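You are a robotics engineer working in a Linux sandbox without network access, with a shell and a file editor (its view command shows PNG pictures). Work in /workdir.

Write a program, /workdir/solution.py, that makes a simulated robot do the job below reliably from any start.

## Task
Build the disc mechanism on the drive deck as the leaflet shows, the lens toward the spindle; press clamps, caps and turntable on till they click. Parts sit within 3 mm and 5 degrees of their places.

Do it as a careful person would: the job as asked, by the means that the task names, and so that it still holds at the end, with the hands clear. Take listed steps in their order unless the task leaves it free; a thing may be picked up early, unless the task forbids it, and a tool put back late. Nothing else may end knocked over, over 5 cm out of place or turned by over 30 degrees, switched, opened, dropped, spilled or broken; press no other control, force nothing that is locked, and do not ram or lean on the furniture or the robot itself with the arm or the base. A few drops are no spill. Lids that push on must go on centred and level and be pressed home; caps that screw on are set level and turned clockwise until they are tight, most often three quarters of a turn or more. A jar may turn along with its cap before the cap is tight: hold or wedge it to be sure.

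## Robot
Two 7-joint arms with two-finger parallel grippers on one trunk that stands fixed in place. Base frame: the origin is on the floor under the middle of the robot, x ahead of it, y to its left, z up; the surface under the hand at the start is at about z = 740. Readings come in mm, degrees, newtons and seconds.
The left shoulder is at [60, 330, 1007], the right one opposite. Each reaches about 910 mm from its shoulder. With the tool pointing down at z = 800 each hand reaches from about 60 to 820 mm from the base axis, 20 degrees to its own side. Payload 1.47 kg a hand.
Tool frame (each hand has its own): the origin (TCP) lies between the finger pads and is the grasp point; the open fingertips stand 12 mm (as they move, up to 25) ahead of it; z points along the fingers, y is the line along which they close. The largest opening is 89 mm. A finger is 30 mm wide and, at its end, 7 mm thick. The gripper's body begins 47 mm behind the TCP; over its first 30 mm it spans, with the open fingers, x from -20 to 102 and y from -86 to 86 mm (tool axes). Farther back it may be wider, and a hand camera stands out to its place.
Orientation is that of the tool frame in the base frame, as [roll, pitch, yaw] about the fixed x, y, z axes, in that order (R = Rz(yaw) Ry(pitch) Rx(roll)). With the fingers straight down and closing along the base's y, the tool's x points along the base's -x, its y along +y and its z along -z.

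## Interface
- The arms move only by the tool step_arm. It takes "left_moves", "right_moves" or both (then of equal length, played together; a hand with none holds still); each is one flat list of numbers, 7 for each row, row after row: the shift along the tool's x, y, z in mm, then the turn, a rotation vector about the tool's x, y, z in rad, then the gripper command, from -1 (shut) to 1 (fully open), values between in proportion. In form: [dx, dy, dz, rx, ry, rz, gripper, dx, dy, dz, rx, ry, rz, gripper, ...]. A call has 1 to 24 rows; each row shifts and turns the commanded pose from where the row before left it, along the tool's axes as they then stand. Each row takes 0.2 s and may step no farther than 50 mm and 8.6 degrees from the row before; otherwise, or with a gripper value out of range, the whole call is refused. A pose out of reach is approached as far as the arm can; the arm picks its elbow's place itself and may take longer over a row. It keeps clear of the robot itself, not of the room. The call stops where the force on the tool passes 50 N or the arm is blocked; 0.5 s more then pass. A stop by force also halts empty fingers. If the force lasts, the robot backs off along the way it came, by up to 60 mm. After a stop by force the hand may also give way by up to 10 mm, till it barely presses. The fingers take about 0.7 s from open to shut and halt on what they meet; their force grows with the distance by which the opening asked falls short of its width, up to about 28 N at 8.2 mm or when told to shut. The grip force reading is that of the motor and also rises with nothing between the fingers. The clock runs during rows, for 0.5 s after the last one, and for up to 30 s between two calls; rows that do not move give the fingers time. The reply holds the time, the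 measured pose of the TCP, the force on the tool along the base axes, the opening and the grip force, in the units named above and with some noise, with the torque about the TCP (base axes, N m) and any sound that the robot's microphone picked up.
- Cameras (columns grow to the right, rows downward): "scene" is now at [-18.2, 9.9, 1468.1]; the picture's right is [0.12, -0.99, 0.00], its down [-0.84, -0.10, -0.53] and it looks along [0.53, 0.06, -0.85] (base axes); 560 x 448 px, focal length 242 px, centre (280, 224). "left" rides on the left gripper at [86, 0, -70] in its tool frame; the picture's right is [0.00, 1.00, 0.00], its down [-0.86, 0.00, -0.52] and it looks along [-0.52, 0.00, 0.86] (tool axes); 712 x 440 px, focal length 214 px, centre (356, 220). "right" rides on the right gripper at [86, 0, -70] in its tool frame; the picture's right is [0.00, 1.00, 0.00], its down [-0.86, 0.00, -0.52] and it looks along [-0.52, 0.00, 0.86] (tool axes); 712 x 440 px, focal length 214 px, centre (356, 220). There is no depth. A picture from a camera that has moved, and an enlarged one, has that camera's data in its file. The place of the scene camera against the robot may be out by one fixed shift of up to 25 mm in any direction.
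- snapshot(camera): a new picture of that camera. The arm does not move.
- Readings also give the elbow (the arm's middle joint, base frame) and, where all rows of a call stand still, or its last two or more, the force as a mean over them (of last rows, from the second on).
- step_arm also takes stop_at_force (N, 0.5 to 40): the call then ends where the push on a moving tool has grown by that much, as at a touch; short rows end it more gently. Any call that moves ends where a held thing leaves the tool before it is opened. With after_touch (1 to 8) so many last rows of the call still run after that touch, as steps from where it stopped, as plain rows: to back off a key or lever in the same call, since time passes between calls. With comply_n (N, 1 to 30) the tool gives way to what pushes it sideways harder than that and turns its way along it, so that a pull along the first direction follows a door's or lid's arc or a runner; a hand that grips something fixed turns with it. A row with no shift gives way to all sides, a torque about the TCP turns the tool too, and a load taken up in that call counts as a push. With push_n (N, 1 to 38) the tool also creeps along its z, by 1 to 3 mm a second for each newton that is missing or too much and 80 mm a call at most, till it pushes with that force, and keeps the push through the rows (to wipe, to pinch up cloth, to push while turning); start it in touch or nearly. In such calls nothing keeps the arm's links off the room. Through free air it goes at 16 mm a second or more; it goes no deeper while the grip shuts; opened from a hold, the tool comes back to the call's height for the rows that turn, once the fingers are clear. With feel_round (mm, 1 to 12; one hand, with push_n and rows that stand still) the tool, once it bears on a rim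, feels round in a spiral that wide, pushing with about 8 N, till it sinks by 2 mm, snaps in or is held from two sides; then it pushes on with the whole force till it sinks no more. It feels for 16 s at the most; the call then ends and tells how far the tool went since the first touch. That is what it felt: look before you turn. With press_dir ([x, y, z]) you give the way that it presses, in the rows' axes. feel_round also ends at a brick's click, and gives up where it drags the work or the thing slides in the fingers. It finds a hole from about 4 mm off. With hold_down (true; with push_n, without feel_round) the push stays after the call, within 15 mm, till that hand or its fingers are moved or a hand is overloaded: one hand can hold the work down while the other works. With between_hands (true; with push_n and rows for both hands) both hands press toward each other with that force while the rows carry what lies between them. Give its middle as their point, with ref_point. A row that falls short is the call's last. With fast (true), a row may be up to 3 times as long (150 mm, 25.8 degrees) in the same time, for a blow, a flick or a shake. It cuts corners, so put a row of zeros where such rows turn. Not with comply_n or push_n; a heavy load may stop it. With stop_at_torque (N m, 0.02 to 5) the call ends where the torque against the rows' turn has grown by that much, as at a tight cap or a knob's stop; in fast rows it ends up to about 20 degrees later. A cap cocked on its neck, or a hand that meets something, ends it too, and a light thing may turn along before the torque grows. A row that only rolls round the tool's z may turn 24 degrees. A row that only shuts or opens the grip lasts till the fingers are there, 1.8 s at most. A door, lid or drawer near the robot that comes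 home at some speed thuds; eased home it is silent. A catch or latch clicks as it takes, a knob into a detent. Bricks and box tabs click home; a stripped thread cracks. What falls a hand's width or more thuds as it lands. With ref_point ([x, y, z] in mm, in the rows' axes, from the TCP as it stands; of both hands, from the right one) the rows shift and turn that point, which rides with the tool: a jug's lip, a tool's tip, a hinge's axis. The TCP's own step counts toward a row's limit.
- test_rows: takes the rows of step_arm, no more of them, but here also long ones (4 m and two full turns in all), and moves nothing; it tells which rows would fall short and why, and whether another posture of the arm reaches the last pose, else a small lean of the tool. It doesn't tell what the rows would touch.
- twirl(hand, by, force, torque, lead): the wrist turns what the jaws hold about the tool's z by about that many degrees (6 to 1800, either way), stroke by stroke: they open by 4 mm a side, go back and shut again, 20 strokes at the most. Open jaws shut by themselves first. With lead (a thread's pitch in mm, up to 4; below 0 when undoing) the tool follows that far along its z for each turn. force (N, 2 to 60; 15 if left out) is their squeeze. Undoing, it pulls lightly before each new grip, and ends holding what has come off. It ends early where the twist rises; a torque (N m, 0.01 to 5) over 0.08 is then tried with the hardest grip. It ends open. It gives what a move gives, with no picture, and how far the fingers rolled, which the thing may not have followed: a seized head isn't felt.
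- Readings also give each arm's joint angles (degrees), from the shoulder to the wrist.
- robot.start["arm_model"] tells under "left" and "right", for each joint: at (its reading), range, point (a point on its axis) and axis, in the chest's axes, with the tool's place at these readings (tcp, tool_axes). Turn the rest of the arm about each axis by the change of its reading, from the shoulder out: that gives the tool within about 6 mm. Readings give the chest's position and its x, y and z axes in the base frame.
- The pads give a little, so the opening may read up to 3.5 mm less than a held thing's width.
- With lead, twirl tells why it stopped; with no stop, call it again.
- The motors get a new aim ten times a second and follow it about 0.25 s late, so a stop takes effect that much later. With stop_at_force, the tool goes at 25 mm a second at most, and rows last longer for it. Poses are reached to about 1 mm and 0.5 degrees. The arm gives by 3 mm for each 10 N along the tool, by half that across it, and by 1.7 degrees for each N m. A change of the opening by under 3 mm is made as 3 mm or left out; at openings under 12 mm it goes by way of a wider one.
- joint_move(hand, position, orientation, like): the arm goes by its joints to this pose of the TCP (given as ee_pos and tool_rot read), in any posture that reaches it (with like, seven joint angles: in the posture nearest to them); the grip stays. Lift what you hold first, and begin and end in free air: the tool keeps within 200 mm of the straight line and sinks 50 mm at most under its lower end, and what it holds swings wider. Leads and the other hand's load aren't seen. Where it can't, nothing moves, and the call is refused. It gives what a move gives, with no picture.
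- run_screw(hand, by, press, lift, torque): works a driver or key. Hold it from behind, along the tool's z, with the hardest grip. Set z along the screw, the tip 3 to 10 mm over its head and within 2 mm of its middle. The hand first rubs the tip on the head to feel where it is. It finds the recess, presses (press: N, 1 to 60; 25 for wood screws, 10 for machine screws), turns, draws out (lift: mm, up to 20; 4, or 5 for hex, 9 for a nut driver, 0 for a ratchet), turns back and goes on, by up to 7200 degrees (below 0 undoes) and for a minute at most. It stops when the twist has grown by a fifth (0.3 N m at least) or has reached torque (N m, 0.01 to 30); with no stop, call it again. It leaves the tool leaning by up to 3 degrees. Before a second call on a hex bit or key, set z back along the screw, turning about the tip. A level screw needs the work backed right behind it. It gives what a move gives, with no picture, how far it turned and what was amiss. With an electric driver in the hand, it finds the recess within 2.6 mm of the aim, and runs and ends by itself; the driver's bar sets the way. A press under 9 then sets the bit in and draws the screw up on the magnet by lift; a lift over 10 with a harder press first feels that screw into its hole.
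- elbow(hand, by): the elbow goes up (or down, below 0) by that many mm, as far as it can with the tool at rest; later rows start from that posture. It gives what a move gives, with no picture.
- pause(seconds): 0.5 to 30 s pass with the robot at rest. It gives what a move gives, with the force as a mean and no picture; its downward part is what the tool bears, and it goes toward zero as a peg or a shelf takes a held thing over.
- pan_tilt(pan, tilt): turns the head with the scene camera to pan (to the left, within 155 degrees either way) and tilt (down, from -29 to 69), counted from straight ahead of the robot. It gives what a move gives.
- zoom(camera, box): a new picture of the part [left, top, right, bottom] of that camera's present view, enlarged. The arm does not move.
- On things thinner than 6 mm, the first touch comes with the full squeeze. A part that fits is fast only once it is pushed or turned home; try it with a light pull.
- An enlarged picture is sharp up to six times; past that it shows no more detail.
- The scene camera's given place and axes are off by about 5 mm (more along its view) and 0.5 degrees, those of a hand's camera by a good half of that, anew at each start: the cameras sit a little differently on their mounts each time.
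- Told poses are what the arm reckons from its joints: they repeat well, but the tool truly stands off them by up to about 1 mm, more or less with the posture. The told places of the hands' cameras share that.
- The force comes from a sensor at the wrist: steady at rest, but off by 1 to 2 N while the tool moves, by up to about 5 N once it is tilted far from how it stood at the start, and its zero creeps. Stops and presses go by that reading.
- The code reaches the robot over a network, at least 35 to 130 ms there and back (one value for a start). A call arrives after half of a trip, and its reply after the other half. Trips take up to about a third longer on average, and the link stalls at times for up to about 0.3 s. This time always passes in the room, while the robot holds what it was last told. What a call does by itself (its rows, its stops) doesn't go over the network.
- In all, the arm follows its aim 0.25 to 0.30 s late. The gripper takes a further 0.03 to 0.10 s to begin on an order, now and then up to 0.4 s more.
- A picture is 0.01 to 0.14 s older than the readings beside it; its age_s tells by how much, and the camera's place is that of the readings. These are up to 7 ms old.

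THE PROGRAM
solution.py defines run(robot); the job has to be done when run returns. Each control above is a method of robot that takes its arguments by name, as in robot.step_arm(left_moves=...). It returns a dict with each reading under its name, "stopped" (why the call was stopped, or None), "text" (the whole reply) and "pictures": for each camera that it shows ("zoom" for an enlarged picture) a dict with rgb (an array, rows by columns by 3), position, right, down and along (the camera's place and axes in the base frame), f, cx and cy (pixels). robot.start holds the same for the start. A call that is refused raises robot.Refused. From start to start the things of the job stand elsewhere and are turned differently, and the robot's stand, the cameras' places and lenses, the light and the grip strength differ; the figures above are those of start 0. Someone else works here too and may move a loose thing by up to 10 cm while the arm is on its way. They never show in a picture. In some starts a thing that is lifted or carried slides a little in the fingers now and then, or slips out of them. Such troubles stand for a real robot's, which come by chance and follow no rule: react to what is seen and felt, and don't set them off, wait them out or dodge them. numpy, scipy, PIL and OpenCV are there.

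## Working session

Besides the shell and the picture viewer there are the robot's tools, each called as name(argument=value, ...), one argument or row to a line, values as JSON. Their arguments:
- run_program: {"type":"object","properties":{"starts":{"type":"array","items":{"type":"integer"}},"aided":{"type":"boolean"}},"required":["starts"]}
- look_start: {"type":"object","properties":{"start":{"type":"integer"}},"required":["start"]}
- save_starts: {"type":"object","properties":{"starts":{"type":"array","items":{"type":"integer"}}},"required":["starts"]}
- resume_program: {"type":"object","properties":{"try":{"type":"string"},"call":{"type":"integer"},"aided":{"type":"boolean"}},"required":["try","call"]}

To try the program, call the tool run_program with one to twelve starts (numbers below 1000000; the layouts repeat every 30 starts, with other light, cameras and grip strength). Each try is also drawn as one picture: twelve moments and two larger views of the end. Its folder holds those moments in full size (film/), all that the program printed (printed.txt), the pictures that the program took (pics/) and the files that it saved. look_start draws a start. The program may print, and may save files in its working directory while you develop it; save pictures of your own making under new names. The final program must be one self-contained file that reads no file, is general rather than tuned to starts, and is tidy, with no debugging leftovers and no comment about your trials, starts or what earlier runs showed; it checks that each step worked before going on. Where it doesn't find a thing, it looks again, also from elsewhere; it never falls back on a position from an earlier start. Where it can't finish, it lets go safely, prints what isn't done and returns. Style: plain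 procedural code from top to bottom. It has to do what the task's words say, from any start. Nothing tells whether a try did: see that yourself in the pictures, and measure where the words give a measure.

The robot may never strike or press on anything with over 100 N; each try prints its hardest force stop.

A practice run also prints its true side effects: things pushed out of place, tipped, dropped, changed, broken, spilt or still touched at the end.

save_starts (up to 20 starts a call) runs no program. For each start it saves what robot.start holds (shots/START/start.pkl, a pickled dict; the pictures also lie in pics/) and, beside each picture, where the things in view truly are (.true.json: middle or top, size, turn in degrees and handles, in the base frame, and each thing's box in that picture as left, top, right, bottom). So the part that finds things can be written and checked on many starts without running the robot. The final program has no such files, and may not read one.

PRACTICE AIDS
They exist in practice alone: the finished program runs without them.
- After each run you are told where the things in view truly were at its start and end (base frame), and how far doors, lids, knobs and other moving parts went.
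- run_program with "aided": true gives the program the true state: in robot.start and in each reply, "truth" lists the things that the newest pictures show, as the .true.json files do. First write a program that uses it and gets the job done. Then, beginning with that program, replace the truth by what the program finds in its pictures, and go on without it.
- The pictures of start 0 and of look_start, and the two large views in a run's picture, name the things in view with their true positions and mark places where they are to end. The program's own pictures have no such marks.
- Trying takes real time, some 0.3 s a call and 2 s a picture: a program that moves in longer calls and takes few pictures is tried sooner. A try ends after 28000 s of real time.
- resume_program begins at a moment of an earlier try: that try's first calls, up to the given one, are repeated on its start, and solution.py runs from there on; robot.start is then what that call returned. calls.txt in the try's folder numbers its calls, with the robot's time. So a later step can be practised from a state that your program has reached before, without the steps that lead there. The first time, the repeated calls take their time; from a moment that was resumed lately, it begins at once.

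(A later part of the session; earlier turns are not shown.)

```bash
cd /workdir && cat src/d_fit.py src/f_look.py
```

```text
# ---------------------------------------------------------------- fitting models to pictures

FROM_AFAR, FROM_NEAR = (10, 8, 6, 4, 3, 2, 2), (1.4, 1, 0.7, 0.5, 0.3)  # how far each round of a fit seeks its edges


def make_view(picture, mount=np.eye(4), blockers=()):
    """A picture with its camera's pose, and the (model, pose) pairs that may hide things in it."""
    axes = Rotation.from_matrix(np.column_stack([picture[k] for k in ('right', 'down', 'along')])).as_matrix()
    return SimpleNamespace(camera=pose(picture['position'], axes) @ mount, f=picture['f'],
                           centre=np.array([picture['cx'], picture['cy']]) - 0.5,
                           rgb=picture['rgb'], blurred={}, blockers=list(blockers))


def hiding(view, items):
    """The view with more things that hide what lies behind them."""
    return SimpleNamespace(**{**vars(view), 'blockers': view.blockers + list(items)})


def project(view, points):
    """Pixels and depths of points."""
    local = place(inverse(view.camera), points)
    depth = np.maximum(local[..., 2:], 1e-3)
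    return view.centre + view.f * local[..., :2] / depth, depth[..., 0]


def in_sight(view, points, margin=3):
    pixels, depth = project(view, points)
    size = np.array(view.rgb.shape[1::-1])
    seen = (depth > 10) & (pixels > margin).all(1) & (pixels < size - 1 - margin).all(1)
    for model, frame in view.blockers:
        back = inverse(frame)
        eye = place(back, view.camera[:3, 3])
        seen[seen] = cast(model, eye, place(back, points[seen]) - eye).min(1) > 1
    return seen


def sample(view, pixels, blur):
    """The colours at an array of pixels, after a blur of about that many pixels."""
    level = int(np.clip(round(2 * np.log2(max(blur, 0.1))), -1, 6))
    if level not in view.blurred:
        view.blurred[level] = cv2.GaussianBlur(view.rgb.astype(np.float32), (0, 0), 2 ** (level / 2))
    grid = pixels.reshape(len(pixels), -1, 2).astype(np.float32)
    colours = cv2.remap(view.blurred[level], grid, None, cv2.INTER_LINEAR, borderMode=cv2.BORDER_REPLICATE)
    return colours.reshape(*pixels.shape[:-1], 3)


def edges_in_view(view, model, frame):
    """The model's edge points and tangents that the view shows, in the model's frame."""
    edges = visible_edges(model, place(inverse(frame), view.camera[:3, 3]))
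    points = place(frame, edges[:, :3])
    end_on = np.abs((unit(points - view.camera[:3, 3]) * (edges[:, 3:] @ frame[:3, :3].T)).sum(1)) > 0.96
    return edges[in_sight(view, points) & ~end_on]


def match_edges(view, edges, frame, reach):
    """For each edge point the best edge of the picture within about reach mm of it.

    Gives the points, the directions in which they were searched, how far off the picture's edges
    lie that way (mm), and how well each is matched (0 to 1).
    """
    points = place(frame, edges[:, :3])
    pixels, depth = project(view, points)
    along = unit(project(view, points + 0.1 * edges[:, 3:] @ frame[:3, :3].T)[0] - pixels)
    across = along[:, ::-1] * [-1, 1]
    rays = (pixels - view.centre) / view.f
    normals = np.c_[across, -(across * rays).sum(1)] @ view.camera[:3, :3].T
    scale = view.f / np.median(depth)
    step = max(0.6, reach * scale / 5)
    steps = np.arange(-12, 13) * step
    sideways = np.linspace(-1, 1, 5) * max(1.5, 0.6 * scale, 1.5 * step)
    grid = (pixels[:, None, None] + steps[:, None, None] * across[:, None, None]
            + sideways[:, None] * along[:, None, None])
    profile = sample(view, grid, 0.8 * step).mean(2)
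    change = np.linalg.norm(profile[:, 2:] - profile[:, :-2], axis=2)
    before, here, after = change[:, :-2], change[:, 1:-1], change[:, 2:]
    peak = (here >= before) & (here > after)
    fine = np.where(peak, 0.5 * (before - after) / np.minimum(before - 2 * here + after, -1e-6), 0)
    distance = (steps[2:-2] + fine * step) * (depth / view.f)[:, None]
    contrast = here / (profile[:, 2:-2].mean(2) + 25) * max(1, 1.5 / step)
    nearness = np.exp(-0.5 * (distance / max(reach, 0.7 / scale)) ** 2)
    quality = peak * contrast ** 2 / (contrast ** 2 + 0.07 ** 2) * nearness
    best = (quality * contrast ** 0.25).argmax(1)[:, None]
    return (points, normals, np.take_along_axis(distance, best, 1)[:, 0], np.take_along_axis(quality, best, 1)[:, 0])


def firmness(shifts, turns, axes=np.eye(3)):
    """How firmly a pose is known that is good to these shifts (mm) and turns (degrees) along the axes."""
    spread = np.r_[np.broadcast_to(shifts, 3), np.radians(np.broadcast_to(turns, 3))]
    both = np.kron(np.eye(2), axes)
    return both @ np.diag(spread ** -2.0) @ both.T


def fit(views, model, frame, reaches=(2, 1.4, 1, 0.7, 0.5, 0.3, 0.2, 0.15), known=None):
    """Draw a pose onto the edges in the views; known is a (pose, firmness) that holds it too.

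    Gives the pose, and the share of the model's edges that the views bear out.
    """
    support = 0.0
    for reach in reaches:
        normal, right, qualities = firmness(4 * reach, 20 * reach), np.zeros(6), []
        for view in views:
            edges = edges_in_view(view, model, frame)
            if len(edges) < 4:
                continue
            points, normals, distance, quality = match_edges(view, edges, frame, reach)
            rows = np.c_[normals, np.cross(points - frame[:3, 3], normals)]
            weights = quality / (0.25 + reach) ** 2
            normal += rows.T @ (rows * weights[:, None])
            right += rows.T @ (weights * distance)
            qualities.append(quality)
        if not qualities:
            return frame, 0.0
        if known:
            normal += known[1]
            right += known[1] @ offset(known[0], frame)
        frame = nudged(frame, np.linalg.solve(normal, right))
        support = np.concatenate(qualities).mean()
    return frame, support


def rail_ends(view, frame):
    """How far from this pose's each end of a rail's bright streak over the dark deck lies, and how plain it is."""
    steps, sideways = np.arange(-62, 62, 0.25), np.arange(-32, 33) * 0.25
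    across = unit(np.cross(frame[:3, 2], frame[:3, 3] - view.camera[:3, 3]))
    grid = place(frame, np.outer(steps, Z))[:, None] + np.outer(sideways, across)
    light = np.log(ndimage.uniform_filter1d(sample(view, project(view, grid)[0], 0.7).max(2), 13, axis=1) + 40)
    streak = light - np.maximum(np.roll(light, 14, 1), np.roll(light, -14, 1))
    rows = np.arange(len(steps))
    lines = [np.round(np.interp(steps, (-38, 38), ends)).astype(int) for ends in product(range(16, 49), repeat=2)]
    columns = max(lines, key=lambda columns: streak[rows, columns][np.abs(steps) < 36].sum())
    rise = 7.5 * ndimage.gaussian_filter1d(light[rows, columns], 3, order=1)
    ends, plain = [], []
    for side in (-1, 1):
        best = (-side * rise * np.exp(-0.5 * ((steps - side * 38.5) / 14) ** 2)).argmax()
        end = grid[best, columns[best]]
        slant = np.radians(angle(end - view.camera[:3, 3], side * frame[:3, 2]))
        ends.append(end - side * 1.8 * max(1 / np.tan(slant), 0) * frame[:3, 2])
        plain.append(-side * rise[best])
    return place(inverse(frame), ends) - RAIL_ENDS, plain


def rail_lies(view, frame):
    """Whether the view shows a rail in just this pose."""
    off, plain = rail_ends(view, frame)
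    note('rail', min(plain), np.linalg.norm(off[:, :2], axis=1), off[:, 2].mean(), off[1, 2] - off[0, 2])
    aside, along = np.linalg.norm(off[:, :2], axis=1), off[:, 2]
    return min(plain) > 0.3 and aside.max() < 1.7 and abs(along.mean()) < 2 and np.ptp(along) < 1.4


# ---------------------------------------------------------------- looking

HAND_EYE = pose((86, 0, -70), np.array([[0, 1, 0], [-0.856, 0, -0.517], [-0.517, 0, 0.856]]).T)
PICTURE, FOCAL = np.array([712, 440]), 214


def hand_view(hand, picture):
    arm = cell.arms[hand]
    own = shape(finger_solids(finger_gap(hand) - 1) + HAND_BODY[:2], (), 20)
    view = make_view(picture, arm.mount, [(own, tool_pose(hand))])
    view.hand, view.tool = hand, tool_pose(hand)
    return view


def look(hand, point, reach):
    """An enlarged picture of what lies within reach mm of the point."""
    local = place(inverse(tool_pose(hand) @ HAND_EYE), point)
    depth = max(local[2], 20)
    half = np.clip(reach * FOCAL * np.linalg.norm(local) / depth ** 2, 37, 219) * PICTURE / PICTURE[1]
    centre = np.clip(PICTURE / 2 + FOCAL * local[:2] / depth, half, PICTURE - half)
    corners = [int(round(value)) for value in (*(centre - half), *(centre + half))]
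    return hand_view(hand, cell.robot.zoom(camera=hand, box=corners)['pictures']['zoom'])


def from_above(view, point, reach, scale):
    """The view as if the camera looked straight down: a square round the point, with scale pixels a mm."""
    half = int(reach * scale)
    eye = view.camera[:3, 3]
    level = SimpleNamespace(camera=pose(eye, np.diag([1.0, -1, -1])), f=scale * (eye[2] - point[2]), blurred={},
                            centre=half - scale * (point - eye)[:2] * [1, -1], blockers=[], hand=view.hand)
    ticks = np.arange(-half, half + 1) / scale
    ground = point + np.stack(np.meshgrid(ticks, -ticks, [0]), -1)[:, :, 0]
    level.rgb = sample(view, project(view, ground)[0], 0.4 * view.f / np.linalg.norm(point - eye) / scale)
    coarse = ground[::4, ::4]
    seen = in_sight(view, coarse.reshape(-1, 3)).reshape(coarse.shape[:2])
    level.seen = np.kron(ndimage.minimum_filter(seen, 3), np.ones((4, 4)))[:len(ticks), :len(ticks)] > 0
    return level


def charted(view, point, reach, scale=1.0, haze=25, deck_borders=()):
    """The view from above, with maps of each paint and of its edges in twelve directions.

    The mat's borders and those given of the deck are left out, and haze weakens the edges among dark things.
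    """
    level = from_above(view, point, reach, scale)
    smooth = cv2.GaussianBlur(level.rgb, (0, 0), 0.5)
    dx, dy = cv2.Sobel(smooth, -1, 1, 0) / 4, cv2.Sobel(smooth, -1, 0, 1) / 4
    xx, xy, yy = (dx * dx).sum(2), (dx * dy).sum(2), (dy * dy).sum(2)
    across = 0.5 * np.arctan2(2 * xy, xx - yy)
    contrast = (xx + yy) / (smooth.mean(2) + haze) ** 2
    strength = level.seen * contrast / (contrast + 0.15 ** 2)
    for frame, (a, b, width) in [*product([cell.mat], MAT_BORDERS), *product([cell.deck], deck_borders)]:
        ends = project(level, place(frame, [a, b]))[0]
        border = cv2.line(np.zeros_like(across), *ends.round().astype(int).tolist(), 1, int(width * scale))
        strength *= 1 - border * (np.cos(across - np.arctan2(*(ends[1] - ends[0])[::-1])) ** 2 < 0.07)
    level.edges = np.array([cv2.GaussianBlur(strength * (np.sin(across - direction) ** 8 - 0.27) / 0.73, (0, 0), 0.6)
                            for direction in np.radians(range(0, 180, 15), dtype=np.float32)])
    telling = np.array([{'steel': 0.15, 'white': 0.6}.get(paint, 1) for paint in PAINTS], np.float32)
    level.paints = level.seen * paint_maps(level.rgb, cell.arms[view.hand].white) * telling[:, None, None]
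    return level


def paint_maps(rgb, white):
    """For each paint, how well the colours match it, from -1 to 1."""
    light = np.log((rgb + 8) / (white + 8)).astype(np.float32)
    tones = (light[..., 0] - light[..., 1], light[..., 1] - light[..., 2], light.max(-1))
    maps = []
    for ranges in PAINTS.values():
        outside = [np.maximum(low - tone, tone - high) / soft
                   for tone, (low, high), soft in zip(tones, ranges, (0.03, 0.04, 0.1))]
        maps.append(1 - np.clip(np.max(outside, axis=0), 0, 2))
    return np.array(maps)


def painted_points(model, eye):
    """Points evenly all over what the eye sees of the model's paint, and which paint each shows."""
    across = aligning(Z, unit(model.middle - eye))[:3, :2]
    grid = np.mgrid[-1:1:15j, -1:1:15j].reshape(2, -1).T
    rays = model.middle - eye + model.radius * grid @ across.T
    hits = cast(model, eye, rays)
    paints = model.paints[hits.argmin(1)]
    met = np.isfinite(hits.min(1)) & (paints >= 0)
    return eye + rays[met] * hits.min(1)[met, None], paints[met]


def summed(maps, layers, pixels, half):
    """The sum of the maps at the pixels, each in its layer, for every shift of them by up to half."""
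    corners = np.round(pixels).astype(int) - half
    inside = ((corners >= 0) & (corners < len(maps[0]) - 2 * half)).all(1)
    windows = np.lib.stride_tricks.sliding_window_view(maps, (2 * half + 1, 2 * half + 1), (1, 2))
    return windows[layers[inside], corners[inside, 1], corners[inside, 0]].sum(0)


def slide(levels, model, frame, reach):
    """Slide the model over the charted views by up to reach mm. Gives the best score and its pose."""
    scale = np.mean([level.f / project(level, place(frame, model.middle))[1] for level in levels])
    half, score = int(reach * scale), 0
    for level in levels:
        eye = place(inverse(frame), level.camera[:3, 3])
        edges = visible_edges(model, eye)
        pixels = project(level, place(frame, edges[:, :3]))[0]
        along = project(level, place(frame, edges[:, :3] + edges[:, 3:]))[0] - pixels
        directions = np.round(np.degrees(np.arctan2(along[:, 1], along[:, 0])) / 15).astype(int) % 12
        apart = np.unique(pixels // 2.5 @ [1, 4096], return_index=True)[1]
        evidence = summed(level.edges, directions[apart], pixels[apart], half)
        if model is SHAPES['rail']:  # a line that runs on past both ends is something else
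            onward = np.diff(project(level, place(frame, [-15 * Z, 15 * Z]))[0], axis=0)
            ends = [(side, apart[side * edges[apart, 2] > 12]) for side in (-1, 1)]
            past = [summed(level.edges, directions[end], pixels[end] + side * onward, half) for side, end in ends]
            evidence -= 2.5 * ndimage.maximum_filter(np.maximum(*past), 4).clip(0)
        points, paints = painted_points(model, eye)
        colour = summed(level.paints, paints, project(level, place(frame, points))[0], half)
        score = score + evidence / np.sqrt(len(apart)) + 0.4 * colour / np.sqrt(max(len(paints), 1))
    row, column = np.unravel_index(score.argmax(), score.shape)
    return score.max() / len(levels), shift((column - half) / scale, (half - row) / scale) @ frame


def best_slide(levels, model, frames, reach):
    return max((slide(levels, model, frame, reach) for frame in frames), key=lambda found: found[0])


def best_rectangle(views, test, centre, reach, size, headings, scale):
    """The level rectangle of this size, near the centre, that best marks off what passes the test."""
    evidence = 0
    for view in views:
        level = from_above(view, centre, reach + max(size) / 2, scale)
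        ticks = (np.arange(len(level.rgb)) - len(level.rgb) // 2) / scale
        ground = centre + np.stack(np.meshgrid(ticks, -ticks, [0]), -1)[:, :, 0]
        evidence = evidence + (level.seen * test(level.rgb, ground)).astype(np.float32)
    half = int((np.hypot(*size) / 2 + 20) * scale)
    ticks = np.arange(-half, half + 1) / scale
    grid = np.stack(np.meshgrid(ticks, -ticks, [0]), -1)[:, :, 0]
    found = []
    for degrees in headings:
        outside = (np.abs(place(turn(Z, -degrees), grid)[..., :2]) - np.array(size) / 2).max(2)
        kernel = np.where(outside < 0, 1, np.where(outside < 16, -1, 0)).astype(np.float32)
        score = cv2.filter2D(evidence, -1, kernel, borderType=cv2.BORDER_CONSTANT)
        found.append((score.max(), degrees, ground.reshape(-1, 3)[score.argmax()]))
    _, degrees, position = max(found, key=lambda entry: entry[0])
    return pose(position) @ turn(Z, degrees)


def greyish(rgb, brighter_than):
    return (np.ptp(rgb, axis=-1) < 0.27 * rgb.max(-1)) & (rgb.mean(-1) > brighter_than)


def lying_flat(frame, slack=30.0):
    """What is known of a thing that lies on the table at about this pose."""
    return frame, firmness((slack, slack, 0.02), (0.005, 0.005, 10))


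def find_mat(views):
    """Find the mat, and take its grey as each camera's white."""
    frame = best_rectangle(views, lambda rgb, _: 2 * greyish(rgb, 80) - 1, np.array([500, 0, MAT_Z]), 260,
                           (320, 760), range(-30, 31), 0.25)
    cell.mat, support = fit(views, MAT_TOP, frame, FROM_AFAR, lying_flat(frame))
    points = place(cell.mat, surface_points(box(-140, 140, -360, 360, 0, 0.1), 10))
    for hand in HANDS:
        colours = np.vstack([sample(view, project(view, points[in_sight(view, points)])[0][None], 1)[0]
                             for view in views if view.hand == hand])
        cell.arms[hand].white = np.median(colours[greyish(colours, 80)], axis=0)
    return support > 0.3


def paper_only(view):
    """The view with the mat hidden, bright for paper and print and dark for the yellow table and wall."""
    tint = (cv2.blur(view.rgb, (3, 3)) + 8.0) / (cell.arms[view.hand].white + 8)
    paper = np.interp(tint[..., 2] / tint[..., 0], (0.6, 0.85), (100, 200))
    result = hiding(view, [(MAT_BLOCK, cell.mat)])
    result.rgb, result.blurred = np.dstack([paper] * 3), {}
    return result


def fit_leaflet(views, frame):
    cell.leaflet = fit([paper_only(view) for view in views], LEAFLET, frame, FROM_AFAR, lying_flat(frame, 5))[0]


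def find_leaflet(views):
    """Find the sheet that leans behind the mat by its outline."""
    frames = [cell.mat @ shift(x, y, -3) @ turn(Z, degrees) @ turn(Y, LEAFLET_LEAN)
              for x, y, degrees in product(range(174, 240, 8), range(-200, 220, 10), range(-12, 13, 2))]
    rings = [LEAFLET.middle + size * (LEAFLET.points[::3] - LEAFLET.middle) for size in (0.95, 1.05)]
    points, scores = np.array([place(frame, rings) for frame in frames]), 0
    for view in map(paper_only, views):
        seen = np.array([in_sight(view, both.reshape(-1, 3)).reshape(2, -1).all(0) for both in points])
        paper = sample(view, project(view, points)[0], 1)[..., 0]
        scores = scores + (seen * (paper[:, 0] - paper[:, 1])).sum(1)
    fit_leaflet(views, frames[scores.argmax()])


def find_deck(views):
    """Find the deck roughly; which way round it stands is left to a closer look."""
    def dark(rgb, ground):
        return (2 * (rgb.mean(-1) < 85) - 1) * (np.abs(place(inverse(cell.mat), ground)[..., 0]) < 190)
    put_deck(best_rectangle(views, dark, cell.mat[:3, 3] + 16 * Z, 260, (216, 136), range(0, 180, 3), 0.35))


def viewpoints(hand, point, height, back):
    """Reachable poses, from all sides, with the camera this high over the point and this far back from it."""
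    poses = [pose(point) @ turn(Z, degrees) @ shift(86 - back, 0, height - 70) @ DOWN for degrees in range(0, 360, 30)]
    return [tool for tool in poses if within_reach(hand, tool)]


def deck_in_views(views, frame, reaches=(2, 1.5, 1, 0.7, 0.5, 0.3, 0.2, 0.15)):
    """The deck's pose as these views of one hand show it, and how well they bear it out."""
    covers = [(SHAPES[part.kind], part.frame) for part in cell.parts if part.frame is not None]
    return fit([hiding(view, covers) for view in views], DECK, frame, reaches, (frame, firmness(4, 0.7)))


def refine_mount(hand):
    """Work out how the camera sits on the hand from all its sightings of the deck."""
    arm = cell.arms[hand]

    def misfit(values):
        mount = nudged(np.eye(4), values[:6])
        errors = [values[:6] / np.r_[[3.0] * 3, [0.006] * 3]]
        for camera, seen in arm.sightings:
            deck = nudged(cell.deck, np.r_[values[6:8], 0, 0, 0, values[8]])
            errors.append(offset(camera @ mount @ seen, deck) / np.r_[[0.4] * 3, [0.002] * 3])
        return np.concatenate(errors)

    values = least_squares(misfit, np.zeros(9), x_scale=np.r_[1, 1, 1, [0.003] * 3, 1, 1, 0.003], loss='soft_l1').x
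    arm.mount = nudged(np.eye(4), values[:6])
    put_deck(nudged(cell.deck, np.r_[values[6:8], 0, 0, 0, values[8]]))


def put_deck(frame):
    """Take this pose, set flat on the mat, as the deck's; the parts in their seats go with it."""
    cell.deck = shift(*frame[:2, 3], MAT_Z) @ turn(Z, heading(frame))
    for part in cell.parts:
        if part.seat is not None:
            part.frame = cell.deck @ part.seat


def study_deck(hand):
    """Look at the deck from several sides, to place it exactly and to calibrate the hand's camera."""
    arm = cell.arms[hand]
    middle = place(cell.deck, 20 * Z)
    stations = viewpoints(hand, middle, 190, 60)
    stations.sort(key=lambda tool: posture(hand, tool)[6])
    arm.sightings = []
    for index in sorted(set(np.linspace(0, len(stations) - 1, min(4, len(stations))).round().astype(int))):
        if not travel(hand, stations[index]):
            continue
        hold_still()
        level = charted(look(hand, middle, 150), middle, 190, 0.8)
        turns = range(-1, 2) if arm.sightings else [*range(-6, 7), *range(174, 187)]
        guesses = [raised(cell.deck @ turn(Z, degrees), z) for degrees in turns for z in range(-9, 10, 3)]
        rough = best_slide([level], DECK, guesses, 30)[1]
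        views = [look(hand, place(rough, [x, 0, 25]), 75) for x in (-55, 55)]
        frame, support = deck_in_views(views, rough)
        note('deck', hand, support, offset(frame, cell.deck), offset(frame, rough))
        if support > 0.5:
            put_deck(frame)
            arm.sightings.append((views[0].camera @ inverse(arm.mount), inverse(views[0].camera) @ frame))
            refine_mount(hand)
    return len(arm.sightings) >= 2
```

```bash
cd /workdir && cat src/i_handle.py src/z_run.py
```

```text
# ---------------------------------------------------------------- handling the parts

SLIDES = [(0, 0, 0), (0, 4, 0), (0, 8, 0), (0, -4, 0), (4, 0, 0), (-4, 0, 0), (8, 0, 0), (-8, 0, 0),
          (0, 0, 12), (0, 0, -12), (0, 0, 25), (0, 0, -25)]  # how a part may have moved in the fingers: x, z and pitch


def still_held(hand):
    arm = cell.arms[hand]
    return max(arm.width - 4.5, 0.7) < finger_gap(hand) < arm.width + 3


def feel_round(hand):
    """Push straight down, feeling round for the seat, and ease off again."""
    arm = cell.arms[hand]
    play(hand, [arm.aim] * 5, push_n=12, press_dir=(-arm.aim[2, :3]).tolist(), feel_round=4)
    reached = tool_pose(hand)
    arm.aim = raised(reached, -GIVE * tool_force(hand)[2])
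    move(hand, reached)


def press(hand, most):
    """Press straight down, harder and harder up to this force or till it clicks, and ease off again."""
    arm, start = cell.arms[hand], tool_pose(hand)
    for _ in range(14):
        force = tool_force(hand)
        if cell.clicked or force[2] > most - 1 or np.linalg.norm(offset(tool_pose(hand), start)[:3]) > 5:
            break
        play(hand, [pose(GIVE * np.r_[force[:2] / 2, -min(7, most - force[2])]) @ arm.aim] * 2)
        note('pressing', offset(tool_pose(hand), start), tool_force(hand))
    note('pressed', most, tool_pose(hand)[2, 3], tool_force(hand), cell.clicked)
    move(hand, tool_pose(hand))


def let_go(hand, gap, back):
    """Open the fingers and draw them away along this direction."""
    arm = cell.arms[hand]
    set_opening(hand, gap)
    arm.holds = None
    move(hand, pose(32 * back) @ arm.aim, 10)
    arm.aim = tool_pose(hand)


def bear_on_ground(hand, width, unloaded):
    """Set the open fingertips on the ground, to get as much as can be of a low part between them."""
    arm = cell.arms[hand]
    move(hand, arm.aim @ shift(z=max(0, tip_ahead(width) - tip_ahead(arm.opening))))
    for _ in range(8):
        if tool_force(hand)[2] - unloaded < (5 if width == RAIL_WIDTH else 1):
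            move(hand, arm.aim @ shift(z=0.8))
    note('bearing', tool_force(hand)[2] - unloaded, offset(arm.aim, tool_pose(hand)))


def take(part, plan):
    """Come down on the part, grip it and lift it. Tells whether it is in the fingers."""
    hand, arm, model = plan.hand, cell.arms[plan.hand], SHAPES[part.kind]
    set_opening(hand, plan.opening)
    if not travel(hand, part.frame @ plan.tool @ shift(z=-30)):
        note('no way to the part')
        return False
    hold_still()
    view = look(hand, middle_of(part.kind, part.frame), model.radius + 8)
    frame, support = fit([view], model, part.frame, FROM_NEAR, (part.frame, firmness((1.5, 1.5, 0.05), 0.3)))
    note('last look', support, offset(frame, part.frame))
    keep('last', [view], kind=part.kind, frame=frame)
    if support < 0.3 - 0.04 * len(part.failed):
        return False
    part.frame = pose(frame[:3, 3], part.frame[:3, :3])
    goal = part.frame @ plan.tool
    settle(hand, goal @ shift(z=-20))
    unloaded = tool_force(hand)[2]
    creep(hand, arm.aim @ shift(z=20), 4)
    note('down', offset(tool_pose(hand), goal), tool_force(hand))
    if place(inverse(tool_pose(hand)), goal[:3, 3])[2] > 1.8:
        move(hand, arm.aim @ shift(z=-30))
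        return False
    if over_ground(place(goal, finger_points(plan.width)) - Z) < 0:
        bear_on_ground(hand, plan.width, unloaded)
    set_opening(hand, max(plan.width - 1, LEAST_GAP))  # meets the part gently
    set_opening(hand, 0)
    arm.grip = pose(place(inverse(tool_pose(hand)), goal[:3, 3]) * [1, 0, 1]) @ inverse(plan.tool)
    arm.holds, arm.width, arm.taken_at = part, plan.width, goal
    note('gripped', finger_gap(hand), cell.reading[hand + '_finger_force'], tool_force(hand) - unloaded * Z, offset(tool_pose(hand), goal))
    part.lifted |= still_held(hand)
    if not still_held(hand) and part.failed:
        write_off(part)
    elif still_held(hand) and move(hand, raised(arm.aim, 26), 7) and still_held(hand):
        return True
    let_go(hand, plan.opening, -goal[:3, 2])
    return False


def set_down(hand, part, tools):
    """Set the held part down from the first of these tool poses that works, or else where it was taken."""
    arm = cell.arms[hand]
    for tool in tools[:4] + [arm.taken_at]:
        note('set down', tool, posture(hand, tool))
        if travel(hand, raised(tool, 15)):
            move(hand, raised(tool, -3), 3, stop_at_force=3)
            note('touch', offset(tool_pose(hand), tool), tool_force(hand))
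        if not still_held(hand) or np.linalg.norm(offset(tool_pose(hand), tool)[:3]) < 8:
            break
    else:
        move(hand, raised(arm.aim, TABLE_Z - arm.aim[2, 3]), 5, stop_at_force=3)
    move(hand, raised(arm.aim, 0.7))
    part.frame = landed(part.kind, tool_pose(hand) @ arm.grip)
    let_go(hand, drop_gap(arm.width), Z)


def sight_rail(hand, part):
    """Measure how far a pinched rail stands out toward the camera; its grooves centre it sideways."""
    arm = cell.arms[hand]
    near = int(arm.grip[0, 2] > 0)
    if place(arm.grip, RAIL_ENDS[near])[0] > 26:
        off, plain = rail_ends(look(hand, part.frame[:3, 3], 55), part.frame)
        note('rail end', off[near], plain[near])
        if plain[near] > 0.4 and abs(off[near, 2]) < 9:
            arm.grip, part.frame = arm.grip @ shift(z=off[near, 2]), part.frame @ shift(z=off[near, 2])


def sight_in_hand(hand, part):
    """Measure how the part sits in the fingers, where it may have slid. Tells whether it was made out."""
    arm, model, tool = cell.arms[hand], SHAPES[part.kind], tool_pose(hand)
    part.frame = tool @ arm.grip
    if part.kind == 'rail':  # too thin and shiny for a fit of its edges
        sight_rail(hand, part)
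        return True
    view = look(hand, middle_of(part.kind, part.frame), model.radius + 12)
    pad = shift(z=tip_ahead(arm.width) - 4)
    found = []
    for x, z, pitch in SLIDES:
        guess = tool @ shift(x, 0, z) @ pad @ turn(Y, pitch) @ inverse(pad) @ arm.grip
        frame, support = fit([view], model, guess, known=(guess, firmness((2, 0.5, 0.5), (0.1, 2, 0.1), tool[:3, :3])))
        found.append((frame, support - 0.08 * bool(found)))
    frame, support = max(found, key=lambda entry: entry[1])
    note('in hand', [found[0][1], support], offset(inverse(tool) @ frame, arm.grip))
    keep('held', [view], kind=part.kind, frame=frame)
    if support > 0.2:
        arm.grip, part.frame = inverse(tool) @ frame, frame
    return support > 0.2


def sight_deck(hand, point):
    """Look at the deck, closest round the point, and follow its drift. Gives the views and its pose there, or None."""
    middle = place(cell.deck, 20 * Z)
    views = [look(hand, point, 55), look(hand, middle, 125)]
    deck, support = deck_in_views(views, cell.deck)
    if support < 0.55:
        guesses = [cell.deck @ turn(Z, degrees) for degrees in range(-5, 6)]
        rough = best_slide([charted(views[1], middle, 190, 0.8)], DECK, guesses, 20)[1]
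        deck, support = max((deck, support), deck_in_views(views, rough), key=lambda entry: entry[1])
    note('deck', support, offset(deck, cell.deck))
    keep('deck', views, deck=deck)
    cell.deck_seen = support > 0.45
    if cell.deck_seen:
        put_deck(deck)
    return views, deck if cell.deck_seen else None


def line_up(hand, part, home, entry):
    """Bring the held part just over its place on the deck. Gives the tool's pose with the part home, or None."""
    arm = cell.arms[hand]
    hold_still()
    if not still_held(hand) or not sight_in_hand(hand, part):
        return None
    deck = sight_deck(hand, place(cell.deck, home[:3, 3]))[1]
    if deck is None:
        return None
    held = release_pose(home, arm.width) @ inverse(arm.grip)
    if angle(held[:3, 2], -Z) > 28 or finger_room(cell.deck @ held, (arm.width,), part)[0] < -0.7:
        return None
    return deck @ held if settle(hand, raised(deck @ held, entry + 2.5)) else None


def lower(hand, goal, entry):
    """Lower the held part onto its seat, feeling round where it stands on a rim. Tells whether it is down."""
    arm, kind = cell.arms[hand], cell.arms[hand].holds.kind

    def height():
        return tool_pose(hand)[2, 3] - goal[2, 3]

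    creep(hand, raised(arm.aim, -height() - 2), min(entry + 2, 7))
    note('lowered', offset(tool_pose(hand), goal), tool_force(hand))
    if height() > (2.6 if kind in CLICKS else 1.5) and still_held(hand) and kind != 'rail':
        feel_round(hand)
        note('felt', offset(tool_pose(hand), goal))
    return height() < (2 if kind == 'rail' else 3) and np.linalg.norm(offset(tool_pose(hand), goal)[:2]) < 4.5


def sits(hand, part, home):
    """Look whether the part sits in its place on the deck, and not on top of it."""
    hold_still()
    views, deck = sight_deck(hand, place(cell.deck, home[:3, 3]))
    if deck is None:
        return False
    if part.kind == 'rail':
        return rail_lies(views[0], deck @ home)
    guesses = [raised(deck @ home, height) for height in (0, 3, 6)]
    found = [fit(views, SHAPES[part.kind], guess, FROM_NEAR, (guess, firmness(0.5, 1))) for guess in guesses]
    frame, support = found[0]
    error = offset(frame, deck @ home)
    note('sits', [entry[1] for entry in found], error)
    keep('placed', views[:1], kind=part.kind, frame=frame)
    higher = any(share > support + 0.05 and np.linalg.norm(offset(rival, frame)[:3]) > 2 for rival, share in found)
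    in_place = np.linalg.norm(error[:3]) < 2.3 and np.linalg.norm(error[3:]) < np.radians(3)
    right_way_round = part.kind != 'pickup' or likeness(views, part.kind, frame) > 0.25
    return support > 0.35 and in_place and right_way_round and not higher


def press_on_top(hand, part):
    """Press the part home with the tips of the shut fingers, harder and harder till it clicks."""
    top = place(part.frame, SHAPES[part.kind].high * Z)
    tools = [pose(top) @ turn(Z, heading(cell.arms[hand].aim) + 180 + degrees) @ over_origin(0, 0, aside, pitch)
             for aside, pitch in ((0, 0), (-14, 12)) for degrees in sorted(range(-150, 181, 30), key=abs)]
    for hand, tool in product((hand, other(hand)), tools):
        free = strain(hand, tool, part) < np.inf and finger_room(tool, (0,), part)[0] > 1
        if free and travel(hand, raised(tool, 10)):
            set_opening(hand, 0)
            settle(hand, raised(tool, 8))
            move(hand, raised(cell.arms[hand].aim, -10), 3, stop_at_force=5)
            press(hand, 44)
            let_go(hand, 0, Z)
            return


def set_in(hand, part, home, entry):
    """Carry the held part to its place, lower it, press it if it clicks, and let go. Tells whether it sits."""
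    arm = cell.arms[hand]
    if not travel(hand, raised(cell.deck @ release_pose(home, arm.width), entry + 10) @ inverse(arm.grip)):
        note('no way to the seat')
        return False
    for _ in range(3):
        goal = line_up(hand, part, home, entry)
        if goal is None:
            return False
        if lower(hand, goal, entry) or cell.clicked:
            break
        move(hand, raised(arm.aim, goal[2, 3] + entry + 10 - arm.aim[2, 3]), 5)
    else:
        return False
    if part.kind in CLICKS and still_held(hand) and not cell.clicked:
        press(hand, 18)
    in_place = still_held(hand)
    let_go(hand, release_gap(arm.width), Z)
    part.frame = cell.deck @ home
    if part.kind not in CLICKS:
        return sits(hand, part, home)
    if in_place and not cell.clicked:
        press_on_top(hand, part)
    return cell.clicked


def carry(part, plan, seat, entry):
    """Take the part by this plan, to its seat or to a better place. Tells whether it sits."""
    hand, arm, tried = plan.hand, cell.arms[plan.hand], (plan.hand, part.frame @ plan.tool)
    note('plan', hand, plan.cost, plan.opening, plan.home is not None, part.frame @ plan.tool)
    spots = best_spots(hand, part, inverse(plan.tool), plan.width, seat) if plan.home is None else None
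    if spots == [] or not take(part, plan):
        part.failed.append(tried)
        return False
    if plan.home is not None:
        if set_in(hand, part, plan.home, entry):
            part.seat = plan.home
            return True
        part.failed.append(tried)
    if arm.holds and still_held(hand):
        set_down(hand, part, spots or best_spots(hand, part, arm.grip, arm.width, seat))
    elif arm.holds:
        note('LOST', tool_pose(hand))
        print(f'The {part.kind} slipped out of the fingers; looking for it.')
        part.frame, arm.holds = landed(part.kind, tool_pose(hand) @ arm.grip), None
    if on_deck(middle_of(part.kind, part.frame) + 25 * Z) and not on_deck(middle_of(part.kind, part.frame)):
        part.frame = raised(part.frame, 25)
    return False


def found_home(part, seat):
    """The pose in which the part, as just seen, sits in the seat, after a press if it needs one; else None."""
    hand, local = min(HANDS, key=lambda hand: cell.arms[hand].parked), inverse(cell.deck) @ part.frame
    loose, axes = 3 if part.kind in CLICKS else 1, (1, 2) if part.kind in ('clamp', 'pickup') else (2,)

    def miss(home):
        turned = max(angle(local[:3, axis], home[:3, axis]) for axis in axes)
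        away = offset(local, home)
        return max(np.linalg.norm(away[:2]) / 2, away[2] / (1.4 * loose), turned / (3 * loose))

    home = min(seat_poses(part.kind, seat), key=miss)
    if part.kind not in CLICKS:
        return home if miss(home) < 1 or miss(home) < 2 and sits(hand, part, home) else None
    if miss(home) < 1 and not cell.clicked:
        press_on_top(hand, part)
    return home if miss(home) < 1 and cell.clicked else None


def loose_neighbours(part):
    """The loose parts close to this one, the nearest first."""
    def apart(neighbour):
        return room_for(place(part.frame, SHAPES[part.kind].points), [(SHAPES[neighbour.kind], neighbour.frame)], 60)

    loose = [each for each in cell.parts if each is not part and each.seat is None and each.frame is not None]
    return sorted((each for each in loose if apart(each) < 45), key=apart)


def overhangs(neighbour, part):
    """Whether lifting the part would tip the neighbour over."""
    lifts = [inverse(neighbour.frame) @ raised(part.frame, height) for height in range(24)]
    apart = np.array([distances(SHAPES[neighbour.kind], place(lift, SHAPES[part.kind].points)) for lift in lifts])
    return ((apart[0] > 0) & (apart.min(0) < -1.2)).any()


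def move_aside(hand, part):
    """Set a part that is in the way down on a free place."""
    plan = choose_grip(part, part.frame, None) if examine(hand, part, cell.arms[hand].aim) else None
    if plan:
        carry(part, plan, None, 0)


def next_part(kind):
    """The loose part of this kind to go for: one that lies on the deck, or else one that has given little trouble."""
    def rank(part):
        return (1, 0) if part.frame is None else (-int(on_deck(middle_of(kind, part.frame))), len(part.failed) // 4)
    return min((part for part in cell.parts if part.kind == kind and part.seat is None), key=rank)


def assemble(kind, seat, entry):
    """Find a part of this kind and put it in its seat, trying anew after a mishap. Tells whether it sits."""
    cell.clicked, cell.seatings, clearings = False, {}, 0
    for attempt in range(24):
        if not cell.deck_seen and not get_bearings():
            return False
        part = next_part(kind)
        if part.frame is None:
            search_for(HANDS[0], part)
        if part.frame is None:
            return False
        position, plan = middle_of(kind, part.frame), choose_grip(part, part.frame, seat)
        hand, facing = (plan.hand, part.frame @ plan.tool) if plan else (HANDS[int(position[1] < 0)], DOWN)
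        if attempt % 4 == 3:
            identify(views_round(hand, position), True)
        if part.frame is not None and not examine(hand, part, facing):
            write_off(part)
        if part.frame is None:
            part.missed_at = position if part.missed_at is None else part.missed_at
            search_for(hand, part)
            continue
        part.missed_at = None
        if np.linalg.norm(middle_of(kind, part.frame) - position) > 20:  # seen only at the pictures' edge
            continue
        part.seat = found_home(part, seat)
        if part.seat is not None:
            return True
        plan = choose_grip(part, part.frame, seat)
        in_the_way = [each for each in loose_neighbours(part) if not plan or clearings < 3 and overhangs(each, part)]
        note('no plan' if not plan else 'planned', [each.kind for each in in_the_way])
        if in_the_way:
            move_aside(hand, in_the_way[clearings // 2 % len(in_the_way)])
            clearings += 1
        elif plan and carry(part, plan, seat, entry):
            return True
    return False


# ---------------------------------------------------------------- the job

def begin(robot):
    cell.robot, cell.reading, cell.clicked = robot, robot.start, False
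    cell.mat, cell.deck, cell.leaflet, cell.deck_seen = None, None, None, False
    cell.arms, cell.seatings = {}, {}
    cell.blanks, cell.leads = {kind: [] for kind in SHAPES}, {kind: [] for kind in SHAPES}
    cell.parts = [SimpleNamespace(kind=kind, frame=None, seat=None, lifted=False, missed_at=None, faint=0, failed=[])
                  for kind, _, _ in STEPS]
    chest = pose(robot.start['chest position'], np.array(robot.start['chest axes']).T)
    for hand in HANDS:
        model = robot.start['arm_model'][hand]
        cell.arms[hand] = SimpleNamespace(
            chest=chest, joints=np.radians(model['at']), points=np.array(model['point']),
            axes=unit(np.array(model['axis'])), tool=pose(model['tcp'], np.array(model['tool_axes']).T),
            opening=FULL_GAP, parked=False, holds=None, grip=None, width=0, taken_at=None,
            sag=0.0, mount=np.eye(4), sightings=[], white=np.ones(3))
        cell.arms[hand].aim = tool_pose(hand)


def both_views():
    hold_still()
    return [hand_view(hand, cell.robot.snapshot(camera=hand)['pictures'][hand]) for hand in HANDS]


def get_bearings():
    """Find mat, leaflet and deck, looking again from further out till each hand has made out the deck."""
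    views = both_views()
    if cell.mat is None:
        find_mat(views)
    for outward in (0, 12, -12):
        for hand in HANDS[::-1]:
            move(hand, raised(cell.arms[hand].aim, max(0, 900 - cell.arms[hand].aim[2, 3])))
            swing_clear(hand, READY + outward * np.array([0, 1, 0, -1, 0, 0, 1]))
            cell.arms[hand].parked = False
        views += both_views()
        keep('overview', views)
        if find_mat(views):
            find_leaflet(views)
            find_deck(views)
            cell.deck_seen = any([study_deck(hand) for hand in HANDS])
        if cell.deck_seen:
            break
    return cell.deck_seen


def feel_height(hand):
    """Touch the deck's bare top lightly, to learn how far the tool truly stands under its told height."""
    arm, standing = cell.arms[hand], over_origin(0, LEAST_GAP, 0, 0)
    tool = min((cell.deck @ BARE_SPOT @ turn(Z, degrees) @ standing for degrees in (0, 30, 180, 210)),
               key=lambda tool: strain(hand, tool, None))
    set_opening(hand, LEAST_GAP)
    if not within_reach(hand, tool) or not travel(hand, raised(tool, 10)):
        return
    unloaded = tool_force(hand)[2]
    for _ in range(12):
        move(hand, raised(arm.aim, -1.6))
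        if tool_force(hand)[2] - unloaded > 4:
            arm.sag = tool_pose(hand)[2, 3] - tool[2, 3]
            arm.chest, arm.aim = raised(arm.chest, -arm.sag), raised(arm.aim, -arm.sag)
            note('sag', hand, arm.sag, tool_force(hand)[2] - unloaded)
            break
    move(hand, raised(arm.aim, 70))


def survey():
    """Look the table over with both hands, to place mat and leaflet exactly and to find the parts."""
    views = []
    for hand in HANDS[::-1]:
        feel_height(hand)
        views += [hiding(view, [(DECK_BLOCK, cell.deck)]) for view in sweep(hand)]
    cell.mat = fit(views, MAT_TOP, cell.mat, (6, 4, 3, 2, 1.5, 1, 0.7), lying_flat(cell.mat))[0]
    fit_leaflet(views, cell.leaflet)
    if views:
        identify(views, False)


def build(steps):
    """Do the steps in their order. Gives those that are left undone."""
    for index, (kind, seat, entry) in enumerate(steps):
        keep('step', [])
        try:
            done = assemble(kind, seat, entry)
        except cell.robot.Refused as refusal:
            print('A call was refused:', refusal)
            done = False
        note('STEP', kind, done)
        if not done:
            return steps[index:]
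    return []


def still_sits(part):
    """Look, from several sides if need be, whether the part is still in its seat."""
    for hand in sorted(HANDS, key=lambda hand: cell.arms[hand].parked):
        for tool in viewpoints(hand, part.frame[:3, 3], 160, 40)[::3]:
            if travel(hand, tool) and sits(hand, part, part.seat):
                return True
    return False


def check_pickup():
    """The pickup lies loose on its rails: put it back if later steps have shifted it. Gives what is left undone."""
    pickup = next(part for part in cell.parts if part.kind == 'pickup')
    if still_sits(pickup):
        return []
    pickup.seat = None
    return build([step for step in STEPS if step[0] == 'pickup'])


def run(robot):
    begin(robot)
    undone = STEPS
    if get_bearings():
        survey()
        undone = build(STEPS) or check_pickup()
    for hand in HANDS:
        if cell.arms[hand].holds:
            set_down(hand, cell.arms[hand].holds, [])
        park(hand)
    print('Not fitted: ' + ', '.join(kind for kind, _, _ in undone) if undone else 'The mechanism is built.')
```

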